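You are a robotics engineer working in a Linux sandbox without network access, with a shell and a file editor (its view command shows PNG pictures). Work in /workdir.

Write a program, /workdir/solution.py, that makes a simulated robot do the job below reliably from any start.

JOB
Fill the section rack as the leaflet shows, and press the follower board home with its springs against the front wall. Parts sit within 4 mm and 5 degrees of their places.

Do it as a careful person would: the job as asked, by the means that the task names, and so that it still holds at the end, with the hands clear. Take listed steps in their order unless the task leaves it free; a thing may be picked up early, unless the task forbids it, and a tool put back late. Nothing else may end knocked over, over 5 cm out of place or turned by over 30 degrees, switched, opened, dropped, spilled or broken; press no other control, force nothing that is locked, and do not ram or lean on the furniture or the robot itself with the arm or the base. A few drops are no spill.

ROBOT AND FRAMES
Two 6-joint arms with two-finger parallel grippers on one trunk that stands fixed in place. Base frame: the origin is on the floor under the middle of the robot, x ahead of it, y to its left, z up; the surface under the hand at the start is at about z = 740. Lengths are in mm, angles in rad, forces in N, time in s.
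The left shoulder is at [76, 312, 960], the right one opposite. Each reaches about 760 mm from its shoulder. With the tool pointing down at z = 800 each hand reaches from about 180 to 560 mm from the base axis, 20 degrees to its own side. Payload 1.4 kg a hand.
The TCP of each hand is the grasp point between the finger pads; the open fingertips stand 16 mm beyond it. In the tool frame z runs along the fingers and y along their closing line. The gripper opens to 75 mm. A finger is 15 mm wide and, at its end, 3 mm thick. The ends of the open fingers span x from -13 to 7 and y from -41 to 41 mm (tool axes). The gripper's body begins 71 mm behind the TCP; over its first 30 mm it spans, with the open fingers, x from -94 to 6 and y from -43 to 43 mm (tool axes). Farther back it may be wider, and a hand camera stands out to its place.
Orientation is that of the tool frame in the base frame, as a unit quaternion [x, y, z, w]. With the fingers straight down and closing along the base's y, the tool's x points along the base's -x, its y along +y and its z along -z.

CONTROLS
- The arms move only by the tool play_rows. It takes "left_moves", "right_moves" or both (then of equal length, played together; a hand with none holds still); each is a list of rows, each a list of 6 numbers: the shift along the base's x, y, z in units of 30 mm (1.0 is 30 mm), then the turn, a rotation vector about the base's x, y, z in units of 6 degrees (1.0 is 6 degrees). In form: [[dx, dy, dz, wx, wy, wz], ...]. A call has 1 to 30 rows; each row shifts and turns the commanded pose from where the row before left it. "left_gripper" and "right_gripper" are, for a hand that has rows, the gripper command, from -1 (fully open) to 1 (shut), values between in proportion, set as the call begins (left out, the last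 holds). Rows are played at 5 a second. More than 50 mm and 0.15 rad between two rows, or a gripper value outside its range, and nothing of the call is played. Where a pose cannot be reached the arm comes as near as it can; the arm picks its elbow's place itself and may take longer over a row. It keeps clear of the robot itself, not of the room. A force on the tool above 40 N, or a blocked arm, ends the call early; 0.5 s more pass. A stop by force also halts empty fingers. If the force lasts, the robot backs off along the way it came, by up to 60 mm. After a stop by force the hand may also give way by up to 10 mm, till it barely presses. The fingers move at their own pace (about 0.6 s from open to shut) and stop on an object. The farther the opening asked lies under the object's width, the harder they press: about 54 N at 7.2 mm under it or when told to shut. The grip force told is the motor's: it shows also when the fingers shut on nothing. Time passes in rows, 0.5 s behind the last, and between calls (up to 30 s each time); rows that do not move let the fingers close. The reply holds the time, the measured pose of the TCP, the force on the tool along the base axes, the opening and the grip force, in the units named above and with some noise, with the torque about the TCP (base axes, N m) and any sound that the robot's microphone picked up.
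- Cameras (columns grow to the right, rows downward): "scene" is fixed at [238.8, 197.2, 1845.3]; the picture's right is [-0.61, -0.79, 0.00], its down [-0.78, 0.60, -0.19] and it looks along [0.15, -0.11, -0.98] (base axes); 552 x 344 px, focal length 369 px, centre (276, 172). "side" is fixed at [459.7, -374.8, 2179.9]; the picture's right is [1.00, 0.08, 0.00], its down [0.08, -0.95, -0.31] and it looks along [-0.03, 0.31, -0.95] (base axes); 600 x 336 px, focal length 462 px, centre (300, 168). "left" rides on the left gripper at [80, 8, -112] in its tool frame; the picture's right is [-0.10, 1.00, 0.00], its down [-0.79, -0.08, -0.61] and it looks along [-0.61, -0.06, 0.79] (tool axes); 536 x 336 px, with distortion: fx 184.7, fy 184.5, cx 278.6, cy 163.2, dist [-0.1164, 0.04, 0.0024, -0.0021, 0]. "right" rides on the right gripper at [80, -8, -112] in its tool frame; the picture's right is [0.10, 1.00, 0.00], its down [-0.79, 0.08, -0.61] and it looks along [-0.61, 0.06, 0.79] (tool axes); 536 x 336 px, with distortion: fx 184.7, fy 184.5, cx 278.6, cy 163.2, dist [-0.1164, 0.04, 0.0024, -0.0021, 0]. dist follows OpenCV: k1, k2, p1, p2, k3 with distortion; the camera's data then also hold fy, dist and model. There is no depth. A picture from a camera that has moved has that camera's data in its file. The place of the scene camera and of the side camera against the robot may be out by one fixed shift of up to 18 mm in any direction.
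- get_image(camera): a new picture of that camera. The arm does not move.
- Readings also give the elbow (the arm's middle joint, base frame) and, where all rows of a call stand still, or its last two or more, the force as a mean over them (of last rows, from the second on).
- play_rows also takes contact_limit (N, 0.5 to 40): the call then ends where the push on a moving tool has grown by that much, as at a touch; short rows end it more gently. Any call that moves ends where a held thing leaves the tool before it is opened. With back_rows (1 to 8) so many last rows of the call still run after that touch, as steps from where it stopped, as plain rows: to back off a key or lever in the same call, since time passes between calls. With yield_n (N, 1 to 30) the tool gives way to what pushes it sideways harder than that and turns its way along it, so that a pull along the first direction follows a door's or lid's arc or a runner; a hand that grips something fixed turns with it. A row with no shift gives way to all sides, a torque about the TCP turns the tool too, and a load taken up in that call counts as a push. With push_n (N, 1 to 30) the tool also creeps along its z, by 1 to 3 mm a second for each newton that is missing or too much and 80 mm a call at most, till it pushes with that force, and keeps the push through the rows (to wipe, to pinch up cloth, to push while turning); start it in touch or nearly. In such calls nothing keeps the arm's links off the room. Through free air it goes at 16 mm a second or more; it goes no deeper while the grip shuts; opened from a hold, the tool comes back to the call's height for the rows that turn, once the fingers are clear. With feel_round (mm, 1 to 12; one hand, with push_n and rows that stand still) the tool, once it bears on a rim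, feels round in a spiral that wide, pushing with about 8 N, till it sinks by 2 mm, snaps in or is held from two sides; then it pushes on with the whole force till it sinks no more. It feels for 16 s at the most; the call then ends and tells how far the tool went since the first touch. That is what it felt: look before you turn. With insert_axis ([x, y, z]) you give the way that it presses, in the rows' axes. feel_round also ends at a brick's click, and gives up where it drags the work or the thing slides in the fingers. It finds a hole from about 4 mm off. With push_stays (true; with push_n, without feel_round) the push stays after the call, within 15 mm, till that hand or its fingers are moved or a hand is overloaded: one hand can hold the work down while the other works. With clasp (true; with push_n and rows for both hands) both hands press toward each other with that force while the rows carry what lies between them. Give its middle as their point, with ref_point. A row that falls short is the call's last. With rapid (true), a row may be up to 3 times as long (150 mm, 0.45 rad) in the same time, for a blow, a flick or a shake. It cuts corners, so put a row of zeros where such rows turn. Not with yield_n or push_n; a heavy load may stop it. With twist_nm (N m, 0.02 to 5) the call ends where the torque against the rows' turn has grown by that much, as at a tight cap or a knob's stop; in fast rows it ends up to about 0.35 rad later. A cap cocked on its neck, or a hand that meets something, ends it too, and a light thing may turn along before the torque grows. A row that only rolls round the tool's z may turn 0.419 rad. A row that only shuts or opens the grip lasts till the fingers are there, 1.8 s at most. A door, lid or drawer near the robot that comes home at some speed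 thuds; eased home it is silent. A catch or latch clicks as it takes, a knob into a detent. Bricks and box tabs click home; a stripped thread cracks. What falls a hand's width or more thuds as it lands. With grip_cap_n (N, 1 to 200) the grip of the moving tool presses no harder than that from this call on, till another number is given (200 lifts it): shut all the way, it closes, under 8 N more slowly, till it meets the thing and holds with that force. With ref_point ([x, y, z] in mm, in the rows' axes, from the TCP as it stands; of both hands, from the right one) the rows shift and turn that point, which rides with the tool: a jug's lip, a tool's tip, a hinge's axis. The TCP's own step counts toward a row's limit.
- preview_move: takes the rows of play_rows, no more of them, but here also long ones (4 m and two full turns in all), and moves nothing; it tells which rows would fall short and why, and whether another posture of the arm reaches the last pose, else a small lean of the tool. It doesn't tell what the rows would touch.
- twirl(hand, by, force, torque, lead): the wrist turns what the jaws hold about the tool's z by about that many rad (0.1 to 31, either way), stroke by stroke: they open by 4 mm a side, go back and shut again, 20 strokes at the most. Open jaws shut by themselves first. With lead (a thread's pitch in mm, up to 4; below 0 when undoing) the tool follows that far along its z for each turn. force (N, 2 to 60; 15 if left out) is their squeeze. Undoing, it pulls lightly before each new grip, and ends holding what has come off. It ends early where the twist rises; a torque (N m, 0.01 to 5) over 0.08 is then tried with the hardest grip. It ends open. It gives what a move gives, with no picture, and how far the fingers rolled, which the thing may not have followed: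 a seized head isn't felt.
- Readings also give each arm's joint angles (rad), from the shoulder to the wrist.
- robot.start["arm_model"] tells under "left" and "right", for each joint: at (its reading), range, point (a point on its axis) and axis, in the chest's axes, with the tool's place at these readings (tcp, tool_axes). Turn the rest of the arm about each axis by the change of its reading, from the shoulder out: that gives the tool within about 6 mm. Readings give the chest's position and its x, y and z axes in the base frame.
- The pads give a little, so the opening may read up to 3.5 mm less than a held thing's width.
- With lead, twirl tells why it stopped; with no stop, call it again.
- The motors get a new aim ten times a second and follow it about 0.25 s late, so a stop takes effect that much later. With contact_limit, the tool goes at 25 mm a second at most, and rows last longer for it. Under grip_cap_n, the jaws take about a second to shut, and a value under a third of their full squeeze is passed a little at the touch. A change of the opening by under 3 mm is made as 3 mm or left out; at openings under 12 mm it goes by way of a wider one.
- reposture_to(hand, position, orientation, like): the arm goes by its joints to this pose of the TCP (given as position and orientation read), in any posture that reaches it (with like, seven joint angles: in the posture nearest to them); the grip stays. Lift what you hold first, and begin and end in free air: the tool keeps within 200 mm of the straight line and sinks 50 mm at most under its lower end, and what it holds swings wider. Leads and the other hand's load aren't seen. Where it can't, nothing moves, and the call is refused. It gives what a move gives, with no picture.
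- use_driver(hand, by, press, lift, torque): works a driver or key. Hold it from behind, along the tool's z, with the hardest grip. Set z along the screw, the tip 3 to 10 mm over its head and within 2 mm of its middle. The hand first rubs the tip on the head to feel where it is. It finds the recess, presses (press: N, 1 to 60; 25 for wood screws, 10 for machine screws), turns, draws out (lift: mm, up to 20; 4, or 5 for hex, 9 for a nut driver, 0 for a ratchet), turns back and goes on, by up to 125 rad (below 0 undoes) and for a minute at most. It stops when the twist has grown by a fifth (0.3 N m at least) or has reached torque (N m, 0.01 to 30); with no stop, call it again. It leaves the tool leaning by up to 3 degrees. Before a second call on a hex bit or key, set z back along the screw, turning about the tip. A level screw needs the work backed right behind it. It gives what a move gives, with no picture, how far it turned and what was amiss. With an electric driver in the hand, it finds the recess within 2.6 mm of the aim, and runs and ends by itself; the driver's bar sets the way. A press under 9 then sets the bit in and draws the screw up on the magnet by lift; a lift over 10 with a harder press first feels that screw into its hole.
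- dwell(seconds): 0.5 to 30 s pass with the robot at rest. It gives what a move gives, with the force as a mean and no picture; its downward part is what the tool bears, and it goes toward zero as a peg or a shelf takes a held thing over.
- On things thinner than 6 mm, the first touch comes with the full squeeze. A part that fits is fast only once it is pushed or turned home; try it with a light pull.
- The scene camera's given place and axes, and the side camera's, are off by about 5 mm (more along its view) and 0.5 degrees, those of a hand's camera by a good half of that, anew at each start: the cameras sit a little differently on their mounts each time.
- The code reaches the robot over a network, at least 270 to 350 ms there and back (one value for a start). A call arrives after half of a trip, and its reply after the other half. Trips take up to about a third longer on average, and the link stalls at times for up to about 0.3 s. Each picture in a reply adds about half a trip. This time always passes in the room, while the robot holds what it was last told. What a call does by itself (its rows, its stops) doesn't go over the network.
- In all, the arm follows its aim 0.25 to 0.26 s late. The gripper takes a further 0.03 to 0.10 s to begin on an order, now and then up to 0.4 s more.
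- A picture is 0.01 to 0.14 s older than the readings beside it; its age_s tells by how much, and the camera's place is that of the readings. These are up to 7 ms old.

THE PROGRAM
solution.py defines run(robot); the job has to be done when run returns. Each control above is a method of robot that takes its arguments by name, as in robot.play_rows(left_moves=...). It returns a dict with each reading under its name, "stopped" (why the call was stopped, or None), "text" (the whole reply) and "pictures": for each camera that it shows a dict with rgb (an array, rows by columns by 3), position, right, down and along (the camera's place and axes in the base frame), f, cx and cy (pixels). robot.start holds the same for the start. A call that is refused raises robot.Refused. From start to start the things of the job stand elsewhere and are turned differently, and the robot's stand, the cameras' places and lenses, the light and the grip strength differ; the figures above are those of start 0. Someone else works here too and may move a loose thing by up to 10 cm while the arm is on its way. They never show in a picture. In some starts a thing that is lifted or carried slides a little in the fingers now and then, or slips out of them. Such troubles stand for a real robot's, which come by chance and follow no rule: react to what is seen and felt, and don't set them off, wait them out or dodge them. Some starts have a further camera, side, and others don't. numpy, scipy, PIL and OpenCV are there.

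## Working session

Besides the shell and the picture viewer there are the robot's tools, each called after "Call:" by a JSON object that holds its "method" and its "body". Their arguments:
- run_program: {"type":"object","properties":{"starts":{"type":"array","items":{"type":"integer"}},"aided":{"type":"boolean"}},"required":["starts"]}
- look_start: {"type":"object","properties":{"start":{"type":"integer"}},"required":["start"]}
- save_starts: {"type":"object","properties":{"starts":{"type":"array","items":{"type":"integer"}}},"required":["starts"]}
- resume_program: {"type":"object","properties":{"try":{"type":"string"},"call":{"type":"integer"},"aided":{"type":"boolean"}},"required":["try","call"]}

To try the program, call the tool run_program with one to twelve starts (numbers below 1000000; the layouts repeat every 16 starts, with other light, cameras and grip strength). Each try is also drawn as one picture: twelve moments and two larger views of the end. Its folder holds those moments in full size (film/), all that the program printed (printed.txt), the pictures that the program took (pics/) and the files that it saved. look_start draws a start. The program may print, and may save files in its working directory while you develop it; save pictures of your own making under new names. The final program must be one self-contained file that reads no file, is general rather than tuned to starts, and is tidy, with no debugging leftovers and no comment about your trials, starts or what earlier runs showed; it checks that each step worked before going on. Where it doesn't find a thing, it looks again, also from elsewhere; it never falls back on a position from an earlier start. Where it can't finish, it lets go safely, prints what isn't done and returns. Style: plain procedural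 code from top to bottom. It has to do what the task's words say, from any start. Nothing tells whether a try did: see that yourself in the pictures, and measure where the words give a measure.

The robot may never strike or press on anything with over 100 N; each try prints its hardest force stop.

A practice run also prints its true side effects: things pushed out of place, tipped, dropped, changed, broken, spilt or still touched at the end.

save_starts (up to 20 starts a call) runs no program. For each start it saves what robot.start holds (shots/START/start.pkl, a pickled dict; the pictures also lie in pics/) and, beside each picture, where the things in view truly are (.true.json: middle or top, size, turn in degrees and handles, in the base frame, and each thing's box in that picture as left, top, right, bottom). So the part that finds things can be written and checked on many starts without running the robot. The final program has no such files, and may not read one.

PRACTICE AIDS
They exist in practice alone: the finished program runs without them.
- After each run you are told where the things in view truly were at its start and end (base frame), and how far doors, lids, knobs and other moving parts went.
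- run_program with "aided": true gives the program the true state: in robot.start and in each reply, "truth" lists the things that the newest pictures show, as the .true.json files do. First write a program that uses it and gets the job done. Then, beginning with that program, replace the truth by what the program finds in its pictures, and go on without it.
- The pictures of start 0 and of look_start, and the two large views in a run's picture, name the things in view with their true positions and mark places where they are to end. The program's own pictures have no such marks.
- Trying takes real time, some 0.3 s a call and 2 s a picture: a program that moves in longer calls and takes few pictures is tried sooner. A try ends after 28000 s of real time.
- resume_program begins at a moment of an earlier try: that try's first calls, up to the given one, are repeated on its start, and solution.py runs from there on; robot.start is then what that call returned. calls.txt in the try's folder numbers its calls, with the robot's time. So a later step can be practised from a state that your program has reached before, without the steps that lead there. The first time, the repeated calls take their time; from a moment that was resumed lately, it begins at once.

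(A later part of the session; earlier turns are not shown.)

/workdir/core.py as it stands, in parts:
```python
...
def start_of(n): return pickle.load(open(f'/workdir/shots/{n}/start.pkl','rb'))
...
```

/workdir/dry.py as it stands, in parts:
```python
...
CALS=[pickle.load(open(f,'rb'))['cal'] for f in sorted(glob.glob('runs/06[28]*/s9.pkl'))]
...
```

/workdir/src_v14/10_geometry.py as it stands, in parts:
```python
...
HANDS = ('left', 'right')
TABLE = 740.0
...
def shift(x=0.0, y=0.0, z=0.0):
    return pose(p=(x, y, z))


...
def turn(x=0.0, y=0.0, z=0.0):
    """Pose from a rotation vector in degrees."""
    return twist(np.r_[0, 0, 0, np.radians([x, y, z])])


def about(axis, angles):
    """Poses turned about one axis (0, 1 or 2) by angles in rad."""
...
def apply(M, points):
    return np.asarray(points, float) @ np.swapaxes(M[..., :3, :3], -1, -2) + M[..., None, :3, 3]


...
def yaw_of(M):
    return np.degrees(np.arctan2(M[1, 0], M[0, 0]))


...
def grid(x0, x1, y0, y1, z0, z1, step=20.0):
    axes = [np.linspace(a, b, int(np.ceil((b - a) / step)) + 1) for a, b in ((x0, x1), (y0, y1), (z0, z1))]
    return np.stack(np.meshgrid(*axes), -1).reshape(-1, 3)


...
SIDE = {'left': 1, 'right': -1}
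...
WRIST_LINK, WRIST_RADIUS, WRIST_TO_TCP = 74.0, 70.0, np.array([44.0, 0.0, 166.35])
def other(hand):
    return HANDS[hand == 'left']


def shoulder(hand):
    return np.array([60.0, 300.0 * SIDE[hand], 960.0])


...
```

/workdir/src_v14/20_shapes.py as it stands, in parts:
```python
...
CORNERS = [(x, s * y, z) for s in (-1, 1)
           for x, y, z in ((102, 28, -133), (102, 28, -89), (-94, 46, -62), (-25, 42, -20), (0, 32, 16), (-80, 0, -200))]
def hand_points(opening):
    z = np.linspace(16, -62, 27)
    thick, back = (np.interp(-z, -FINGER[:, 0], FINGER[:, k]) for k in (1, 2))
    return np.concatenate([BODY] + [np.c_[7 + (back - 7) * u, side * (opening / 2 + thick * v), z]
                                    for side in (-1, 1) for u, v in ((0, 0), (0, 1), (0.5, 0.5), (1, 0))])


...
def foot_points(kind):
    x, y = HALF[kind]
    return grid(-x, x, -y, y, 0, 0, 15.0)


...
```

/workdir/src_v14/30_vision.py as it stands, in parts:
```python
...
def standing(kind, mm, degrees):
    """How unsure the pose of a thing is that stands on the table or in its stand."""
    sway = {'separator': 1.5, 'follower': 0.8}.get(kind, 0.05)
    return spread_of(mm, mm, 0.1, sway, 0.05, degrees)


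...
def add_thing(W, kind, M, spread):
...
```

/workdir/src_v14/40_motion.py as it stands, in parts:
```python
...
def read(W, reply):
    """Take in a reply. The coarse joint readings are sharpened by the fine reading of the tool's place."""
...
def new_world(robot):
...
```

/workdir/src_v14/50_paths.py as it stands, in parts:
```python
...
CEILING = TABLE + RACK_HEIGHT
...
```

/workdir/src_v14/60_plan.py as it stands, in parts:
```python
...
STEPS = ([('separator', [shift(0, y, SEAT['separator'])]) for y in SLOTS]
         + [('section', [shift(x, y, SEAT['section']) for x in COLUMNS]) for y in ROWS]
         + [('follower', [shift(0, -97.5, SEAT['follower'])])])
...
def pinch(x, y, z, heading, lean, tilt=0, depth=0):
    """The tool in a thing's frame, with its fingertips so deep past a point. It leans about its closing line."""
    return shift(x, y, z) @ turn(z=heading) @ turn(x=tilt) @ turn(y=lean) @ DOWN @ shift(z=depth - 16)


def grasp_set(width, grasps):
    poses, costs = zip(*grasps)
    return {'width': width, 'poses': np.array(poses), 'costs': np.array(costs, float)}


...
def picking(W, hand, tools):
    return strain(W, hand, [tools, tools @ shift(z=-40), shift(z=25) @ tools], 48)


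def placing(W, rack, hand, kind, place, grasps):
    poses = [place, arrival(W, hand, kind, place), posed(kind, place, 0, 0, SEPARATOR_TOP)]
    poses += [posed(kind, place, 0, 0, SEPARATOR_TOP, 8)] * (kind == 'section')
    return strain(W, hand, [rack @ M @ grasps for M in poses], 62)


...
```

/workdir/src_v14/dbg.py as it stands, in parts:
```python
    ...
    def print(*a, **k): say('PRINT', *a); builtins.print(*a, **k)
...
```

View /workdir/v/a.png

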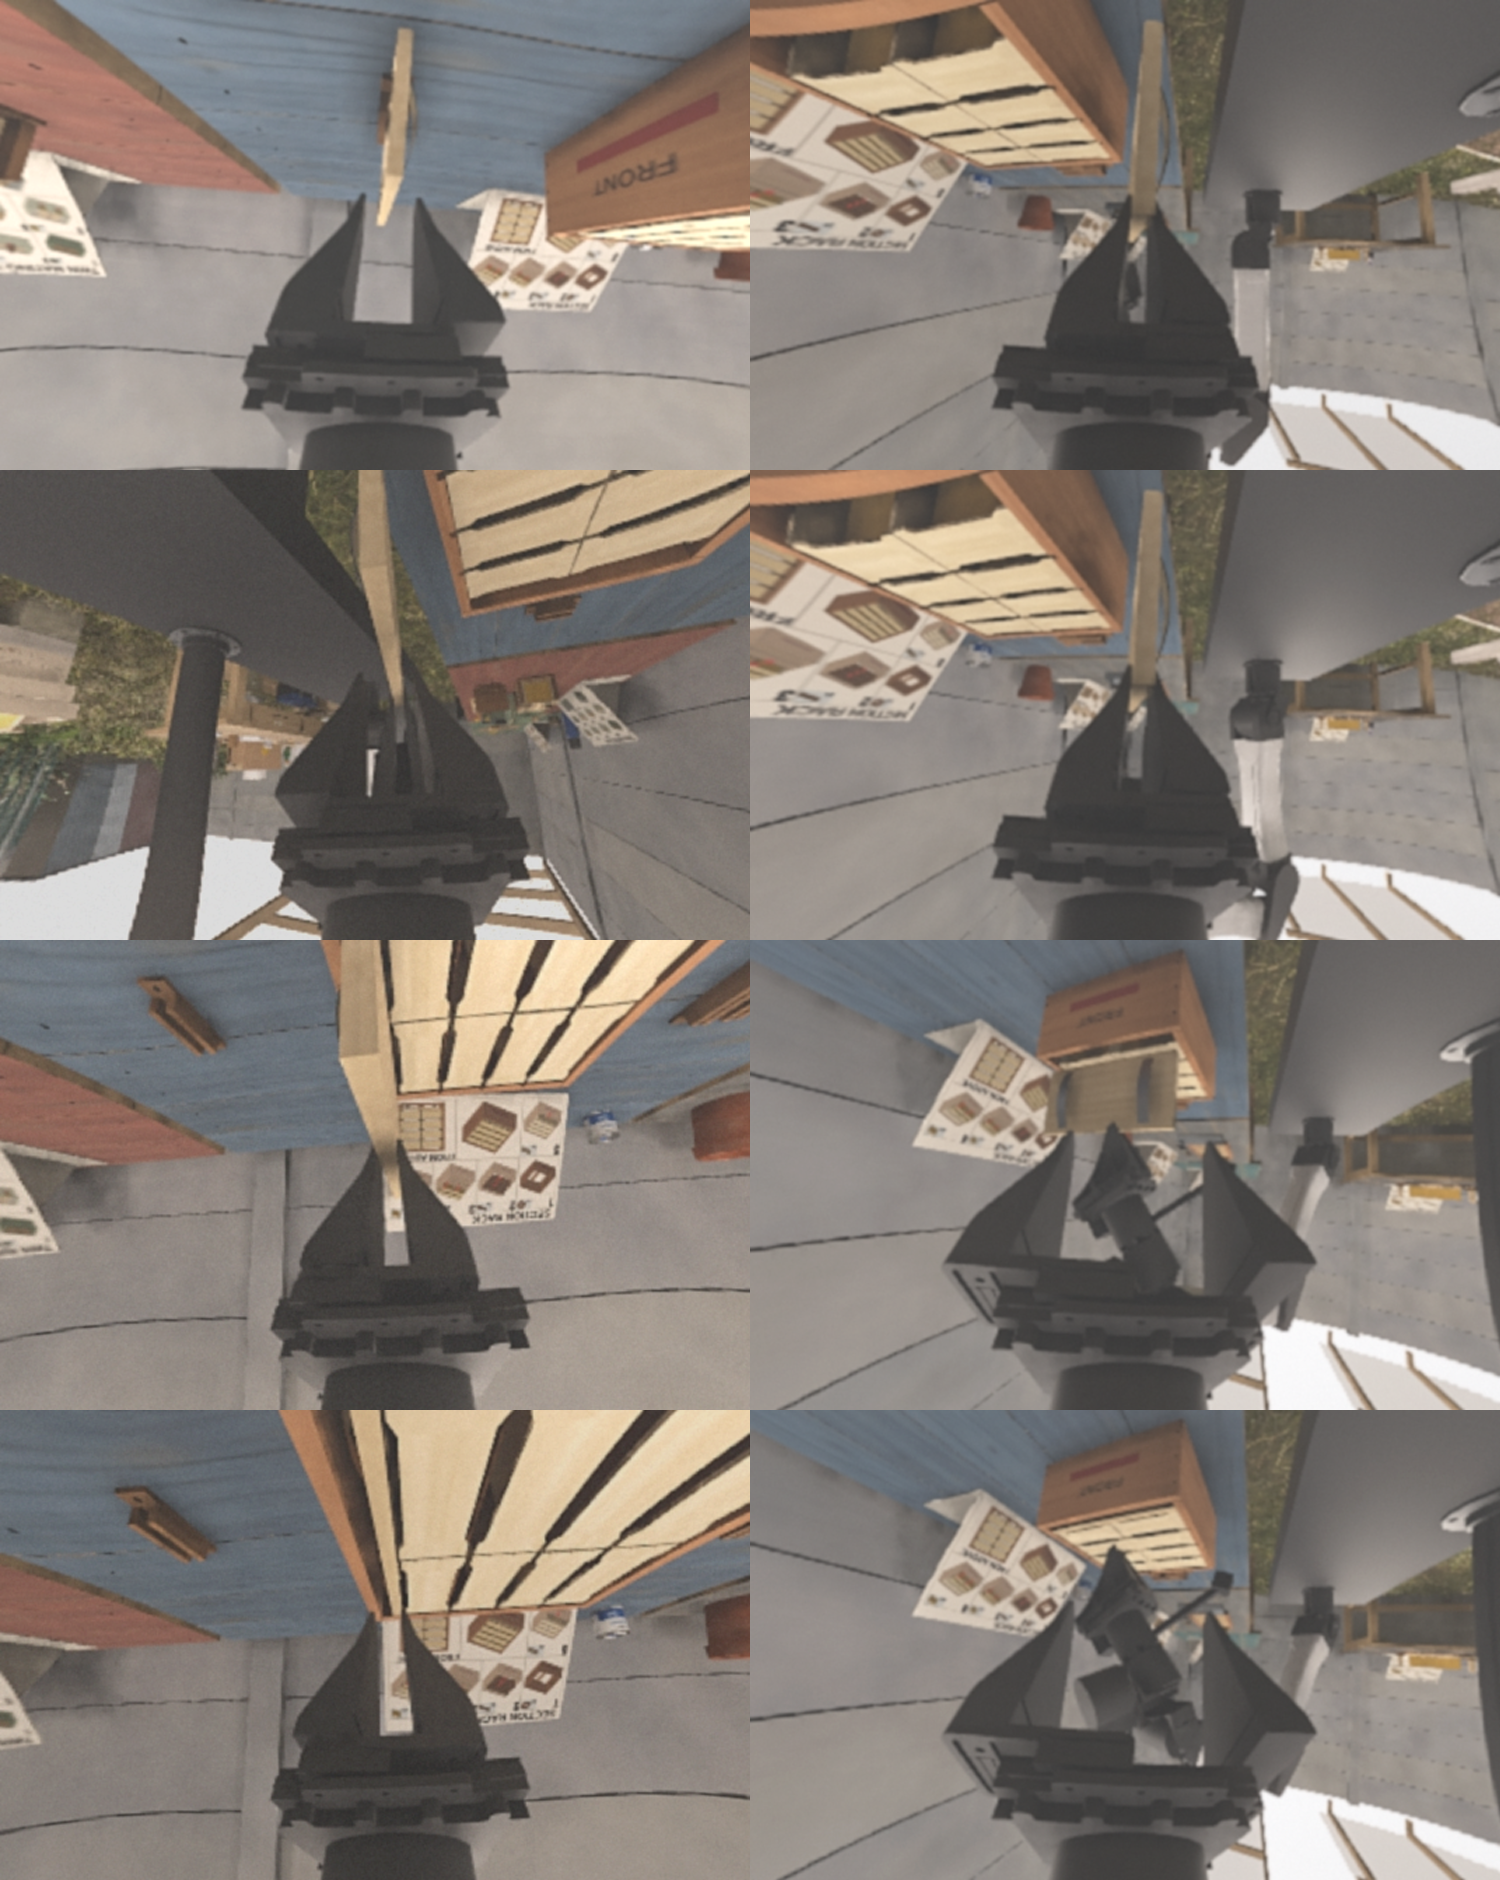

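```bash
cd /workdir; cat > d3.py <<'E'
from dry import *
class R: Refused=KeyboardInterrupt; start=start_of(1)
W=new_world(R); W['cal']=copy.deepcopy(CALS[2])
kind='follower'
S=[];names=[]
for heading,lean,along in product((0,180),range(-35,36,10),(0,-20,20,-40,40)):
    M=pinch(along,0,106.5,heading,lean,0,12); P=apply(M,hand_points(10))
    if np.abs(P[P[:,2]<111,0]).max()<55: S.append((M,(lean/25)**2+0.7*(along/25)**2)); names.append('T h%d l%d a%d'%(heading,lean,along))
nt=len(S)
for end,s,x,lean in product((0,180),(1,-1),(93,),(15,30,45,55,70)):
    S.append((turn(z=end)@pinch(x,0,106.5,90-90*s,lean*s,0,15),(x/50)**2)); names.append('C e%d s%d l%d'%(end,s,lean))
GR=grasp_set(10.,S); n=len(S); print(nt,n)
t0=time.time()
spots=np.array([shift(*p) for p in grid(240,440,-160,160,CEILING+15,CEILING+15,40)])
spots=(spots[:,None]@about(2,np.radians(range(0,360,15)))).reshape(-1,4,4)
tools=spots[:,None]@GR['poses']
pk={h:picking(W,h,tools) for h in HANDS}; print(time.time()-t0)
wy=(tools@np.r_[-WRIST_TO_TCP,1])[...,1]
pts=apply(GR['poses'],hand_points(28))
room=np.array([cKDTree(p).query(pts,distance_upper_bound=100)[0].min(1) for p in pts]); print(time.time()-t0)
C=np.zeros((n,n));A=np.zeros((n,n),int)
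for i in range(n):
    c=pk['left'][:,i,None]+pk['right']+np.where(wy[:,i,None]-wy>100,0,np.inf); C[i]=c.min(0); A[i]=c.argmin(0)
C+=np.where(room>35,100/(room+1),np.inf); print(time.time()-t0,np.isfinite(C).mean())
M={'left':C,'right':C.T}
def plan(rack,stand):
    place=STEPS[-1][1][0]
    V=[{h:placing(W,rack,h,kind,place,GR['poses'])+np.where(np.arange(n)<nt,0,np.inf)+GR['costs'] for h in HANDS}]
    for k in range(3): V.append({h:(M[h]+V[-1][other(h)]).min(1)+GR['costs'] for h in HANDS})
    out=[]
    for k in range(4):
        c=picking(W,'right',stand@GR['poses'])+V[k]['right']; g=c.argmin(); h='right'; s='%.1f: R %s'%(c[g],names[g])
        if not np.isfinite(c[g]): out.append('-'); continue
        for m in range(k,0,-1):
            j=(M[h][g]+V[m-1][other(h)]).argmin(); sp=spots[A[g,j] if h=='left' else A[j,g]]
            s+=' @(%d,%d,%d) %s %s'%(*sp[:2,3],yaw_of(sp),other(h)[0].upper(),names[j]); g,h=j,other(h)
        out.append(s)
    return out
for y in (100,-50):
  for yaw in range(-60,270,30):
    o=plan(shift(350,y,TABLE)@turn(z=yaw),shift(475,y-360,TABLE+8)@turn(z=180))
    print(y,yaw,' | '.join(o[:3]),'|',o[3][:5])
E
python3 d3.py
```

```text
68 88
1.4267218112945557
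3.0443081855773926
3.082073450088501 0.07257231404958678Traceback (most recent call last):
  File "/workdir/d3.py", line 41, in <module>
    o=plan(shift(350,y,TABLE)@turn(z=yaw),shift(475,y-360,TABLE+8)@turn(z=180))
  File "/workdir/d3.py", line 28, in plan
    V=[{h:placing(W,rack,h,kind,place,GR['poses'])+np.where(np.arange(n)<nt,0,np.inf)+GR['costs'] for h in HANDS}]
          ~~~~~~~^^^^^^^^^^^^^^^^^^^^^^^^^^^^^^^^^
  File "/workdir/src/60_plan.py", line 115, in placing
    poses = [place, arrival(W, hand, kind, place), posed(kind, place, 0, 0, SEPARATOR_TOP)]
                    ~~~~~~~^^^^^^^^^^^^^^^^^^^^^^
  File "/workdir/src/60_plan.py", line 92, in arrival
    return posed(kind, place, 0, 0, RACK_HEIGHT + 20, 0, TIP[kind] * low_end(W, hand, place))
                                                                     ~~~~~~~^^^^^^^^^^^^^^^^
  File "/workdir/src/60_plan.py", line 88, in low_end
    return np.sign(x or apply(inverse(rack_of(W)['pose']), [shoulder(hand)])[0, 0])
                                      ~~~~~~~^^^
  File "/workdir/src/30_vision.py", line 144, in rack_of
    return W['things'][0]
           ~~~~~~~~~~~^^^
IndexError: list index out of range
```

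```bash
cd /workdir; sed -i "s/^def plan(rack,stand):/def plan(rack,stand):\n    W['things']=[]; add_thing(W,'rack',rack,standing('rack',1,1))/" d3.py; python3 d3.py
```

```text
68 88
1.376936435699463
3.0768232345581055
3.1155529022216797 0.07257231404958678
100 -60 0.4: R T h180 l-15 a0 | 11.0: R C e0 s-1 l55 @(240,-40,-90) L T h0 l-15 a-20 | 7.2: R T h180 l-15 a0 @(280,-160,-120) L C e180 s1 l70 @(280,-160,-120) R T h180 l-15 a0 | 11.7:
100 -30 4.4: R T h180 l5 a20 | 11.0: R C e0 s-1 l55 @(240,-40,-90) L T h0 l-15 a-20 | 12.3: R T h180 l-15 a20 @(240,-160,-120) L C e180 s-1 l70 @(360,-160,-45) R T h180 l15 a40 | 11.7:
100 0 - | 8.9: R C e0 s-1 l45 @(240,-80,-105) L T h0 l-25 a-20 | - | 10.7:
100 30 - | 10.0: R C e0 s-1 l55 @(360,-40,-105) L T h180 l25 a-20 | - | 11.4:
100 60 - | - | - | -
100 90 - | - | - | 16.9:
100 120 - | - | - | -
100 150 - | - | - | -
100 180 - | - | - | -
100 210 16.5: R T h180 l-35 a-20 | - | 23.9: R T h180 l-15 a0 @(280,-160,-120) L C e180 s1 l70 @(280,-160,-120) R T h180 l-35 a-20 | 16.1:
100 240 3.7: R T h180 l-25 a0 | 10.4: R C e0 s-1 l55 @(240,-40,-90) L T h0 l-15 a-20 | 10.5: R T h180 l-15 a0 @(280,-160,-120) L C e180 s1 l70 @(280,-160,-120) R T h180 l-25 a0 | 11.3:
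-50 -60 0.1: R T h180 l-5 a0 | 10.2: R C e0 s-1 l55 @(240,-40,-90) L T h0 l-15 a-20 | 7.2: R T h180 l-15 a0 @(280,-160,-120) L C e180 s1 l70 @(280,-160,-120) R T h180 l-15 a0 | 12.1:
-50 -30 1.0: R T h180 l-5 a-20 | 15.6: R C e0 s-1 l55 @(240,-80,-105) L T h0 l-25 a0 | 10.5: R T h180 l-15 a0 @(280,-160,-120) L C e180 s1 l70 @(240,-120,-120) R T h180 l-5 a-20 | 16.6:
-50 0 - | 17.4: R C e0 s-1 l55 @(360,-40,-105) L T h180 l25 a-20 | - | 19.7:
-50 30 - | - | - | -
-50 60 - | - | - | -
-50 90 - | - | - | -
-50 120 - | - | - | -
-50 150 - | - | - | -
-50 180 1.0: R T h180 l-25 a0 | - | 7.8: R T h180 l-15 a0 @(280,-160,-120) L C e180 s1 l70 @(280,-160,-120) R T h180 l-25 a0 | -
-50 210 0.8: R T h180 l-15 a-20 | 14.9: R C e0 s-1 l70 @(360,160,-135) L T h0 l15 a-40 | 8.2: R T h180 l-15 a0 @(280,-160,-120) L C e180 s1 l70 @(280,-160,-120) R T h180 l-15 a-20 | 15.0:
-50 240 0.0: R T h180 l-5 a0 | 8.8: R C e0 s-1 l45 @(240,-80,-105) L T h0 l-25 a-20 | 8.2: R T h180 l-15 a0 @(280,-160,-120) L C e180 s1 l70 @(280,-160,-120) R T h180 l-15 a-20 | 10.7:
```

```bash
cd /workdir; python3 - <<'E'
s=open('d3.py').read()
s=s.replace("tools=spots[:,None]@GR['poses']","""r=np.random.default_rng(0); N=int(sys.argv[1]); T=float(sys.argv[2])
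spots=about(2,r.uniform(-np.pi,np.pi,N))@about(1,np.radians(r.uniform(-T,T,N)))@about(0,np.radians(r.uniform(-T,T,N)))
spots[:,:2,3]=r.uniform((240,-160),(440,160),(N,2)); spots[:,2,3]=CEILING+15-apply(spots,foot_points(kind))[...,2].min(1)
tools=spots[:,None]@GR['poses']""")
s=s.replace("' @(%d,%d,%d) %s %s'%(*sp[:2,3],yaw_of(sp),","' @(%d,%d,%d,%d,%d) %s %s'%(*sp[:2,3],*Rotation.from_matrix(sp[:3,:3]).as_euler('ZYX',degrees=True),")
s=s.replace("' | '.join(o[:3]),'|',o[3][:5])","o[0][:5],'|',o[1],'|',o[2],'|',o[3][:5])")
open('d3.py','w').write(s)
E
python3 d3.py 4000 25
```

```text
68 88
4.5733582973480225
6.415508985519409
6.585264682769775 0.07889979338842976
100 -60 0.4:  | 9.9: R C e0 s-1 l55 @(306,54,-82,0,10) L T h0 l-5 a-40 | 7.2: R T h180 l-5 a0 @(356,47,-81,14,18) L C e180 s1 l70 @(306,54,-82,0,10) R T h180 l-15 a0 | 10.6:
100 -30 4.4:  | 9.9: R C e0 s-1 l55 @(306,54,-82,0,10) L T h0 l-5 a-40 | 10.7: R T h180 l-5 a0 @(356,47,-81,14,18) L C e180 s1 l70 @(356,47,-81,14,18) R T h180 l5 a20 | 10.6:
100 0 - | 8.9: R C e0 s-1 l45 @(306,54,-82,0,10) L T h0 l-25 a-20 | 9.8: R T h180 l-5 a-40 @(420,46,135,-20,-20) L C e0 s-1 l70 @(335,49,103,-3,-5) R T h0 l-15 a-20 | 10.6:
100 30 - | 10.0: R C e0 s-1 l55 @(370,57,-96,7,3) L T h180 l25 a-20 | 9.9: R T h180 l-5 a-40 @(420,46,135,-20,-20) L C e0 s-1 l70 @(335,49,103,-3,-5) R T h0 l-15 a-20 | 11.3:
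100 60 - | - | 10.4: R T h180 l-5 a-40 @(420,46,135,-20,-20) L C e0 s-1 l70 @(335,49,103,-3,-5) R T h0 l-25 a-40 | -
100 90 - | - | 17.6: R T h180 l-5 a-40 @(420,46,135,-20,-20) L C e0 s-1 l70 @(335,49,103,-3,-5) R T h0 l-35 a-40 | 13.1:
100 120 - | - | - | 12.9:
100 150 - | - | - | 12.9:
100 180 - | - | - | 12.9:
100 210 16.5: | - | 23.8: R T h180 l-5 a0 @(356,47,-81,14,18) L C e180 s1 l70 @(306,54,-82,0,10) R T h180 l-35 a-20 | 12.9:
100 240 3.7:  | 10.4: R C e0 s-1 l55 @(306,54,-82,0,10) L T h0 l-15 a-20 | 10.5: R T h180 l-5 a0 @(356,47,-81,14,18) L C e180 s1 l70 @(306,54,-82,0,10) R T h180 l-25 a0 | 11.2:
-50 -60 0.1:  | 10.2: R C e0 s-1 l55 @(306,54,-82,0,10) L T h0 l-15 a-20 | 7.2: R T h180 l-5 a0 @(356,47,-81,14,18) L C e180 s1 l70 @(306,54,-82,0,10) R T h180 l-15 a0 | 12.1:
-50 -30 1.0:  | 15.6: R C e0 s-1 l55 @(306,54,-82,0,10) L T h0 l-25 a0 | 7.6: R T h180 l-5 a0 @(356,47,-81,14,18) L C e180 s1 l70 @(356,47,-81,14,18) R T h180 l5 a0 | 16.6:
-50 0 - | 17.4: R C e0 s-1 l55 @(370,57,-96,7,3) L T h180 l25 a-20 | 9.8: R T h180 l-15 a20 @(306,54,-82,0,10) L C e180 s-1 l70 @(396,31,-76,19,15) R T h0 l-5 a40 | 19.6:
-50 30 - | - | 10.3: R T h180 l-5 a-40 @(420,46,135,-20,-20) L C e0 s-1 l70 @(335,49,103,-3,-5) R T h0 l-15 a-20 | -
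-50 60 - | - | 10.3: R T h180 l-5 a-40 @(420,46,135,-20,-20) L C e0 s-1 l70 @(335,49,103,-3,-5) R T h0 l-15 a-20 | -
-50 90 - | - | 10.5: R T h180 l-5 a-40 @(420,46,135,-20,-20) L C e0 s-1 l70 @(349,-107,106,-16,-20) R T h180 l15 a-20 | 15.9:
-50 120 - | - | - | 13.9:
-50 150 - | - | - | 13.4:
-50 180 1.0:  | - | 7.7: R T h180 l-5 a0 @(356,47,-81,14,18) L C e180 s1 l70 @(306,54,-82,0,10) R T h180 l-25 a0 | 13.4:
-50 210 0.8:  | 13.3: R C e0 s-1 l55 @(306,54,-82,0,10) L T h0 l-5 a-40 | 8.2: R T h180 l-5 a0 @(356,47,-81,14,18) L C e180 s1 l70 @(306,54,-82,0,10) R T h180 l-15 a-20 | 12.2:
-50 240 0.0:  | 8.8: R C e0 s-1 l45 @(306,54,-82,0,10) L T h0 l-25 a-20 | 7.1: R T h180 l-5 a0 @(356,47,-81,14,18) L C e180 s1 l70 @(356,47,-81,14,18) R T h180 l-5 a0 | 10.6:
```

```bash
cd /workdir; python3 - <<'E'
s=open('d3.py').read()
s=s.replace("about(1,np.radians(r.uniform(-T,T,N)))","about(1,np.radians(r.uniform(-1,1,N)*float(sys.argv[3])))")
s=s.replace("wy=(tools@np.r_[-WRIST_TO_TCP,1])[...,1]","""NN=np.array([(np.sin(a),np.cos(a),0) for a in np.radians([-40,0,40])]).T
wp=(tools@np.r_[-WRIST_TO_TCP,1])[...,:3]@NN
wl=np.minimum(wp,shoulder('left')@NN); wr=np.maximum(wp,shoulder('right')@NN)""")
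s=s.replace("np.where(wy[:,i,None]-wy>100,0,np.inf)","np.where((wl[:,i,None]-wr).max(-1)>110,0,np.inf)")
s=s.replace("range(-60,270,30)","range(0,240,30)")
open('d3.py','w').write(s)
E
python3 d3.py 6000 25 25; python3 d3.py 6000 35 45
```

```text
68 88
6.566127300262451
8.27668571472168
10.638787031173706 0.0796745867768595
100 0 - | 8.9: R C e0 s-1 l45 @(263,116,-93,-3,1) L T h0 l-25 a-20 | 9.8: R T h180 l-5 a-40 @(342,-96,113,-18,-20) L C e0 s-1 l70 @(342,-96,113,-18,-20) R T h0 l-15 a-20 | 10.6:
100 30 - | 10.0: R C e0 s-1 l55 @(263,116,-93,-3,1) L T h180 l25 a-20 | 9.9: R T h180 l-5 a-40 @(342,-96,113,-18,-20) L C e0 s-1 l70 @(342,-96,113,-18,-20) R T h0 l-15 a-20 | 11.3:
100 60 - | - | 10.4: R T h180 l-5 a-40 @(342,-96,113,-18,-20) L C e0 s-1 l70 @(315,-24,79,5,-22) R T h0 l-25 a-40 | -
100 90 - | - | 17.6: R T h180 l-5 a-40 @(342,-96,113,-18,-20) L C e0 s-1 l70 @(315,-24,79,5,-22) R T h0 l-35 a-40 | 13.4:
100 120 - | - | - | 12.9:
100 150 - | - | - | 12.9:
100 180 - | - | - | 12.9:
100 210 16.5: | - | 23.8: R T h180 l-5 a0 @(356,-4,-99,13,3) L C e180 s1 l70 @(372,-24,-98,-6,21) R T h180 l-35 a-20 | 12.9:
-50 0 - | 17.4: R C e0 s-1 l55 @(263,116,-93,-3,1) L T h180 l25 a-20 | 9.8: R T h180 l-15 a20 @(361,4,-58,6,10) L C e180 s-1 l70 @(361,4,-58,6,10) R T h0 l-5 a40 | 19.6:
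-50 30 - | - | 10.3: R T h180 l-5 a-40 @(342,-96,113,-18,-20) L C e0 s-1 l70 @(342,-96,113,-18,-20) R T h0 l-15 a-20 | -
-50 60 - | - | 10.3: R T h180 l-5 a-40 @(342,-96,113,-18,-20) L C e0 s-1 l70 @(342,-96,113,-18,-20) R T h0 l-15 a-20 | -
-50 90 - | - | 10.5: R T h180 l-5 a-40 @(342,-96,113,-18,-20) L C e0 s-1 l70 @(342,-96,113,-18,-20) R T h180 l15 a-20 | 15.9:
-50 120 - | - | - | 13.9:
-50 150 - | - | - | 13.4:
-50 180 1.0:  | - | 7.7: R T h180 l-5 a0 @(356,-4,-99,13,3) L C e180 s1 l70 @(372,-24,-98,-6,21) R T h180 l-25 a0 | 13.4:
-50 210 0.8:  | 13.3: R C e0 s-1 l55 @(388,48,-131,-12,19) L T h0 l-5 a-40 | 8.2: R T h180 l-5 a0 @(356,-4,-99,13,3) L C e180 s1 l70 @(372,-24,-98,-6,21) R T h180 l-15 a-20 | 12.2:
68 88
6.1533660888671875
7.907398223876953
10.34718656539917 0.07980371900826447
100 0 - | 8.9: R C e0 s-1 l45 @(263,116,-93,-6,1) L T h0 l-25 a-20 | 9.1: R T h180 l-5 a-20 @(392,-152,81,-40,-28) L C e0 s1 l70 @(357,-17,76,-34,-17) R T h0 l-15 a0 | 10.6:
100 30 - | 10.0: R C e0 s-1 l55 @(263,116,-93,-6,1) L T h180 l25 a-20 | 9.2: R T h180 l-5 a-20 @(392,-152,81,-40,-28) L C e0 s1 l70 @(357,-17,76,-34,-17) R T h0 l-15 a-20 | 11.3:
100 60 - | - | 10.0: R T h180 l-5 a-20 @(392,-152,81,-40,-28) L C e0 s1 l70 @(357,-17,76,-34,-17) R T h0 l-25 a-40 | -
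100 90 - | - | 17.2: R T h180 l-5 a-20 @(392,-152,81,-40,-28) L C e0 s1 l70 @(357,-17,76,-34,-17) R T h0 l-35 a-40 | 12.7:
100 120 - | - | - | 12.5:
100 150 - | - | - | 12.5:
100 180 - | - | - | 12.5:
100 210 16.5: | - | 23.8: R T h180 l-5 a0 @(356,-4,-99,24,5) L C e180 s1 l70 @(356,-4,-99,24,5) R T h180 l-35 a-20 | 12.5:
-50 0 - | 17.4: R C e0 s-1 l55 @(263,116,-93,-6,1) L T h180 l25 a-20 | 9.0: R T h180 l-5 a-20 @(392,-152,81,-40,-28) L C e0 s1 l70 @(357,-17,76,-34,-17) R T h0 l-5 a0 | 19.6:
-50 30 - | - | 9.0: R T h180 l-5 a-20 @(392,-152,81,-40,-28) L C e0 s1 l70 @(357,-17,76,-34,-17) R T h0 l-5 a0 | -
-50 60 - | - | 9.1: R T h180 l-5 a-20 @(392,-152,81,-40,-28) L C e0 s1 l70 @(357,-17,76,-34,-17) R T h0 l-15 a0 | -
-50 90 - | - | 9.3: R T h180 l-5 a-20 @(392,-152,81,-40,-28) L C e0 s1 l70 @(424,130,108,-16,-11) R T h180 l15 a-20 | 15.1:
-50 120 - | - | - | 13.1:
-50 150 - | - | - | 12.5:
-50 180 1.0:  | - | 7.7: R T h180 l-5 a0 @(356,-4,-99,24,5) L C e180 s1 l70 @(356,-4,-99,24,5) R T h180 l-25 a0 | 12.5:
-50 210 0.8:  | 13.3: R C e0 s-1 l55 @(431,-150,-134,-31,28) L T h0 l-5 a-40 | 8.2: R T h180 l-5 a0 @(356,-4,-99,24,5) L C e180 s1 l70 @(356,-4,-99,24,5) R T h180 l-15 a-20 | 12.2:
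```

```bash
cd /workdir; cat > d4.py <<'E'
from dry import *
class R: Refused=KeyboardInterrupt; start=start_of(1)
W=new_world(R); W['cal']=copy.deepcopy(CALS[int(sys.argv[4]) if len(sys.argv)>4 else 2])
kind='follower'
S=[];names=[]
for heading,lean,along in product((0,180),range(-35,36,5),eval(sys.argv[1])):
    M=pinch(along,0,106.5,heading,lean,0,12); P=apply(M,hand_points(10))
    if np.abs(P[P[:,2]<111,0]).max()<55: S.append((M,(lean/25)**2+0.7*(along/25)**2)); names.append('T h%d l%d a%d'%(heading,lean,along))
nt=len(S)
for end,s,lean in product((0,180),(1,-1),(45,55,70)):
    S.append((turn(z=end)@pinch(82,0,96,90-90*s,lean*s),1+lean/45)); names.append('C e%d s%d l%d'%(end,s,lean))
GR=grasp_set(10.,S); n=len(S)
t0=time.time()
spots=np.array([shift(x,y)@turn(z=a)@turn(y=b)@turn(x=c) for x,y,a,b,c in product((280,350,420),range(-150,151,75),range(0,360,15),eval(sys.argv[2]),eval(sys.argv[3]))])
spots[:,2,3]=CEILING+15-apply(spots,foot_points(kind))[...,2].min(1)
tools=spots[:,None]@GR['poses']
wy=(tools@np.r_[-WRIST_TO_TCP,1])[...,1]-spots[:,None,1,3]
pk={h:np.where((SIDE[h]*wy>20)&(apply(tools,CORNERS)[...,2].min(-1)>CEILING+15),picking(W,h,tools),np.inf) for h in HANDS}
pts=apply(GR['poses'],hand_points(28))
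room=np.array([cKDTree(p).query(pts,distance_upper_bound=100)[0].min(1) for p in pts])
C=np.zeros((n,n));A=np.zeros((n,n),int)
for i in range(n):
    c=pk['left'][:,i,None]+pk['right']+5*(1-spots[:,None,2,2]); C[i]=c.min(0); A[i]=c.argmin(0)
C+=np.where(room>35,100/(room+1),np.inf); print(n,len(spots),time.time()-t0,np.isfinite(C).mean())
M={'left':C,'right':C.T}
def plan(rack,stand):
    W['things']=[]; add_thing(W,'rack',rack,standing('rack',1,1))
    place=STEPS[-1][1][0]
    V=[{h:placing(W,rack,h,kind,place,GR['poses'])+np.where(np.arange(n)<nt,0,np.inf)+GR['costs'] for h in HANDS}]
    for k in range(3): V.append({h:(M[h]+V[-1][other(h)]).min(1)+GR['costs'] for h in HANDS})
    out=[]
    for k in range(4):
        c=picking(W,'right',stand@GR['poses'])+V[k]['right']; g=c.argmin(); h='right'; s='%.1f: R %s'%(c[g],names[g]); best=c[g]+4*k
        for m in range(k,0,-1):
            j=(M[h][g]+V[m-1][other(h)]).argmin(); sp=spots[A[g,j] if h=='left' else A[j,g]]
            s+=' @(%d,%d,%d,%d,%d)r%d %s %s'%(*sp[:2,3],*Rotation.from_matrix(sp[:3,:3]).as_euler('ZYX',degrees=True).round(),min(99,room[g,j]),other(h)[0].upper(),names[j]); g,h=j,other(h)
        out.append((best,s))
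    return min(out)[1]
for y in (100,-50):
  for yaw in range(0,240,30):
    print(y,yaw,plan(shift(350,y,TABLE)@turn(z=yaw),shift(475,y-360,TABLE+8)@turn(z=180)))
E
python3 d4.py "(0,-12.5,12.5,-25,25)" "(0,-20,20)" "(0,-20,20)" & python3 d4.py "(0,-12.5,12.5,-25,25,-40,40)" "(0,-20,20)" "(0,-20,20)" > v/t.txt; wait; cat v/t.txt
```

```text
152 3240 12.083215475082397 0.04120498614958449
100 0 7.4: R C e0 s-1 l45 @(280,-75,-105,0,0)r40 L T h0 l-25 a-25
100 30 7.3: R C e0 s-1 l45 @(280,75,-105,0,0)r39 L T h180 l30 a-12
100 60 10.7: R T h180 l0 a-12 @(350,150,120,-20,-20)r44 L C e0 s1 l70 @(280,-150,60,0,0)r83 R T h0 l-30 a-12
100 90 10.9: R T h180 l-10 a12 @(280,-150,-120,20,0)r77 L C e180 s1 l70 @(350,-75,-105,0,0)r99 R C e0 s1 l70 @(350,-75,-105,-20,20)r35 L T h0 l15 a-12
100 120 12.3: R T h180 l0 a-12 @(350,150,120,-20,-20)r44 L C e0 s1 l70 @(350,-75,75,0,0)r99 R C e180 s1 l70 @(280,150,120,20,0)r77 L T h180 l-10 a12
100 150 12.3: R T h180 l0 a-12 @(350,150,120,-20,-20)r44 L C e0 s1 l70 @(350,-75,75,0,0)r99 R C e180 s1 l70 @(280,150,120,20,0)r77 L T h180 l-10 a12
100 180 11.8: R T h180 l-10 a12 @(280,-150,-120,20,0)r77 L C e180 s1 l70 @(280,0,-105,0,0)r99 R C e0 s-1 l70 @(350,75,-105,0,20)r41 L T h180 l0 a-25
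100 210 12.3: R T h180 l-35 a-12
-50 0 10.5: R C e0 s-1 l45 @(280,0,-105,0,0)r50 L T h180 l30 a-25
-50 30 10.2: R T h180 l-5 a-25 @(350,150,120,-20,-20)r46 L C e0 s1 l70 @(280,-150,60,-20,0)r77 R T h0 l-10 a-12
-50 60 10.2: R T h180 l-5 a-25 @(350,150,120,-20,-20)r46 L C e0 s1 l70 @(280,-150,60,-20,0)r77 R T h0 l-10 a-12
-50 90 9.9: R T h180 l-10 a12 @(280,-150,-120,20,0)r77 L C e180 s1 l70 @(420,75,-75,20,20)r39 R T h180 l10 a0
-50 120 13.1: R T h180 l-5 a-25 @(350,150,120,-20,-20)r46 L C e0 s1 l70 @(350,-75,75,0,0)r99 R C e180 s1 l55 @(280,-75,75,0,0)r67 L T h180 l-25 a12
-50 150 14.2: R T h180 l-20 a12 @(280,-150,-120,0,0)r70 L C e180 s-1 l70 @(280,-150,-90,0,0)r56 R T h0 l30 a-12
-50 180 0.9: R T h180 l-20 a12
-50 210 0.2: R T h180 l-10 a0
202 3240 18.12100839614868 0.030585236741495932
100 0 7.4: R C e0 s-1 l45 @(280,-75,-105,0,0)r40 L T h0 l-25 a-25
100 30 7.3: R C e0 s-1 l45 @(280,75,-105,0,0)r39 L T h180 l30 a-12
100 60 9.6: R T h180 l-5 a-40 @(420,-150,90,0,-20)r46 L C e0 s-1 l70 @(280,-150,60,0,0)r84 R T h0 l-30 a-12
100 90 10.9: R T h180 l-10 a12 @(280,-150,-120,20,0)r77 L C e180 s1 l70 @(350,-75,-105,0,0)r99 R C e0 s1 l70 @(350,-75,-105,-20,20)r35 L T h0 l15 a-12
100 120 11.2: R T h180 l-5 a-40 @(420,-150,90,0,-20)r46 L C e0 s-1 l70 @(350,-75,75,0,0)r99 R C e180 s1 l70 @(280,150,120,20,0)r77 L T h180 l-10 a12
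100 150 11.2: R T h180 l-5 a-40 @(420,-150,90,0,-20)r46 L C e0 s-1 l70 @(350,-75,75,0,0)r99 R C e180 s1 l70 @(280,150,120,20,0)r77 L T h180 l-10 a12
100 180 11.2: R T h180 l-5 a-40 @(420,-150,90,0,-20)r46 L C e0 s-1 l70 @(350,-75,75,0,0)r99 R C e180 s1 l70 @(280,150,120,20,0)r77 L T h180 l-10 a12
100 210 12.3: R T h180 l-35 a-12
-50 0 10.5: R C e0 s-1 l45 @(280,0,-105,0,0)r50 L T h180 l30 a-25
-50 30 9.5: R T h180 l-5 a-40 @(420,-150,90,0,-20)r46 L C e0 s-1 l70 @(280,-150,60,0,0)r70 R T h0 l-20 a-12
-50 60 9.5: R T h180 l-5 a-40 @(420,-150,90,0,-20)r46 L C e0 s-1 l70 @(280,-150,60,0,0)r70 R T h0 l-20 a-12
-50 90 9.5: R T h180 l-5 a-40 @(420,-150,90,0,-20)r46 L C e0 s-1 l70 @(280,-150,90,0,0)r66 R T h180 l20 a-12
-50 120 12.1: R T h180 l-5 a-40 @(420,-150,90,0,-20)r46 L C e0 s-1 l70 @(280,-75,75,0,0)r99 R C e180 s1 l55 @(280,-75,75,0,0)r67 L T h180 l-25 a12
-50 150 14.2: R T h180 l-20 a12 @(280,-150,-120,0,0)r70 L C e180 s-1 l70 @(280,-150,-90,0,0)r56 R T h0 l30 a-12
-50 180 0.9: R T h180 l-20 a12
-50 210 0.2: R T h180 l-10 a0
```

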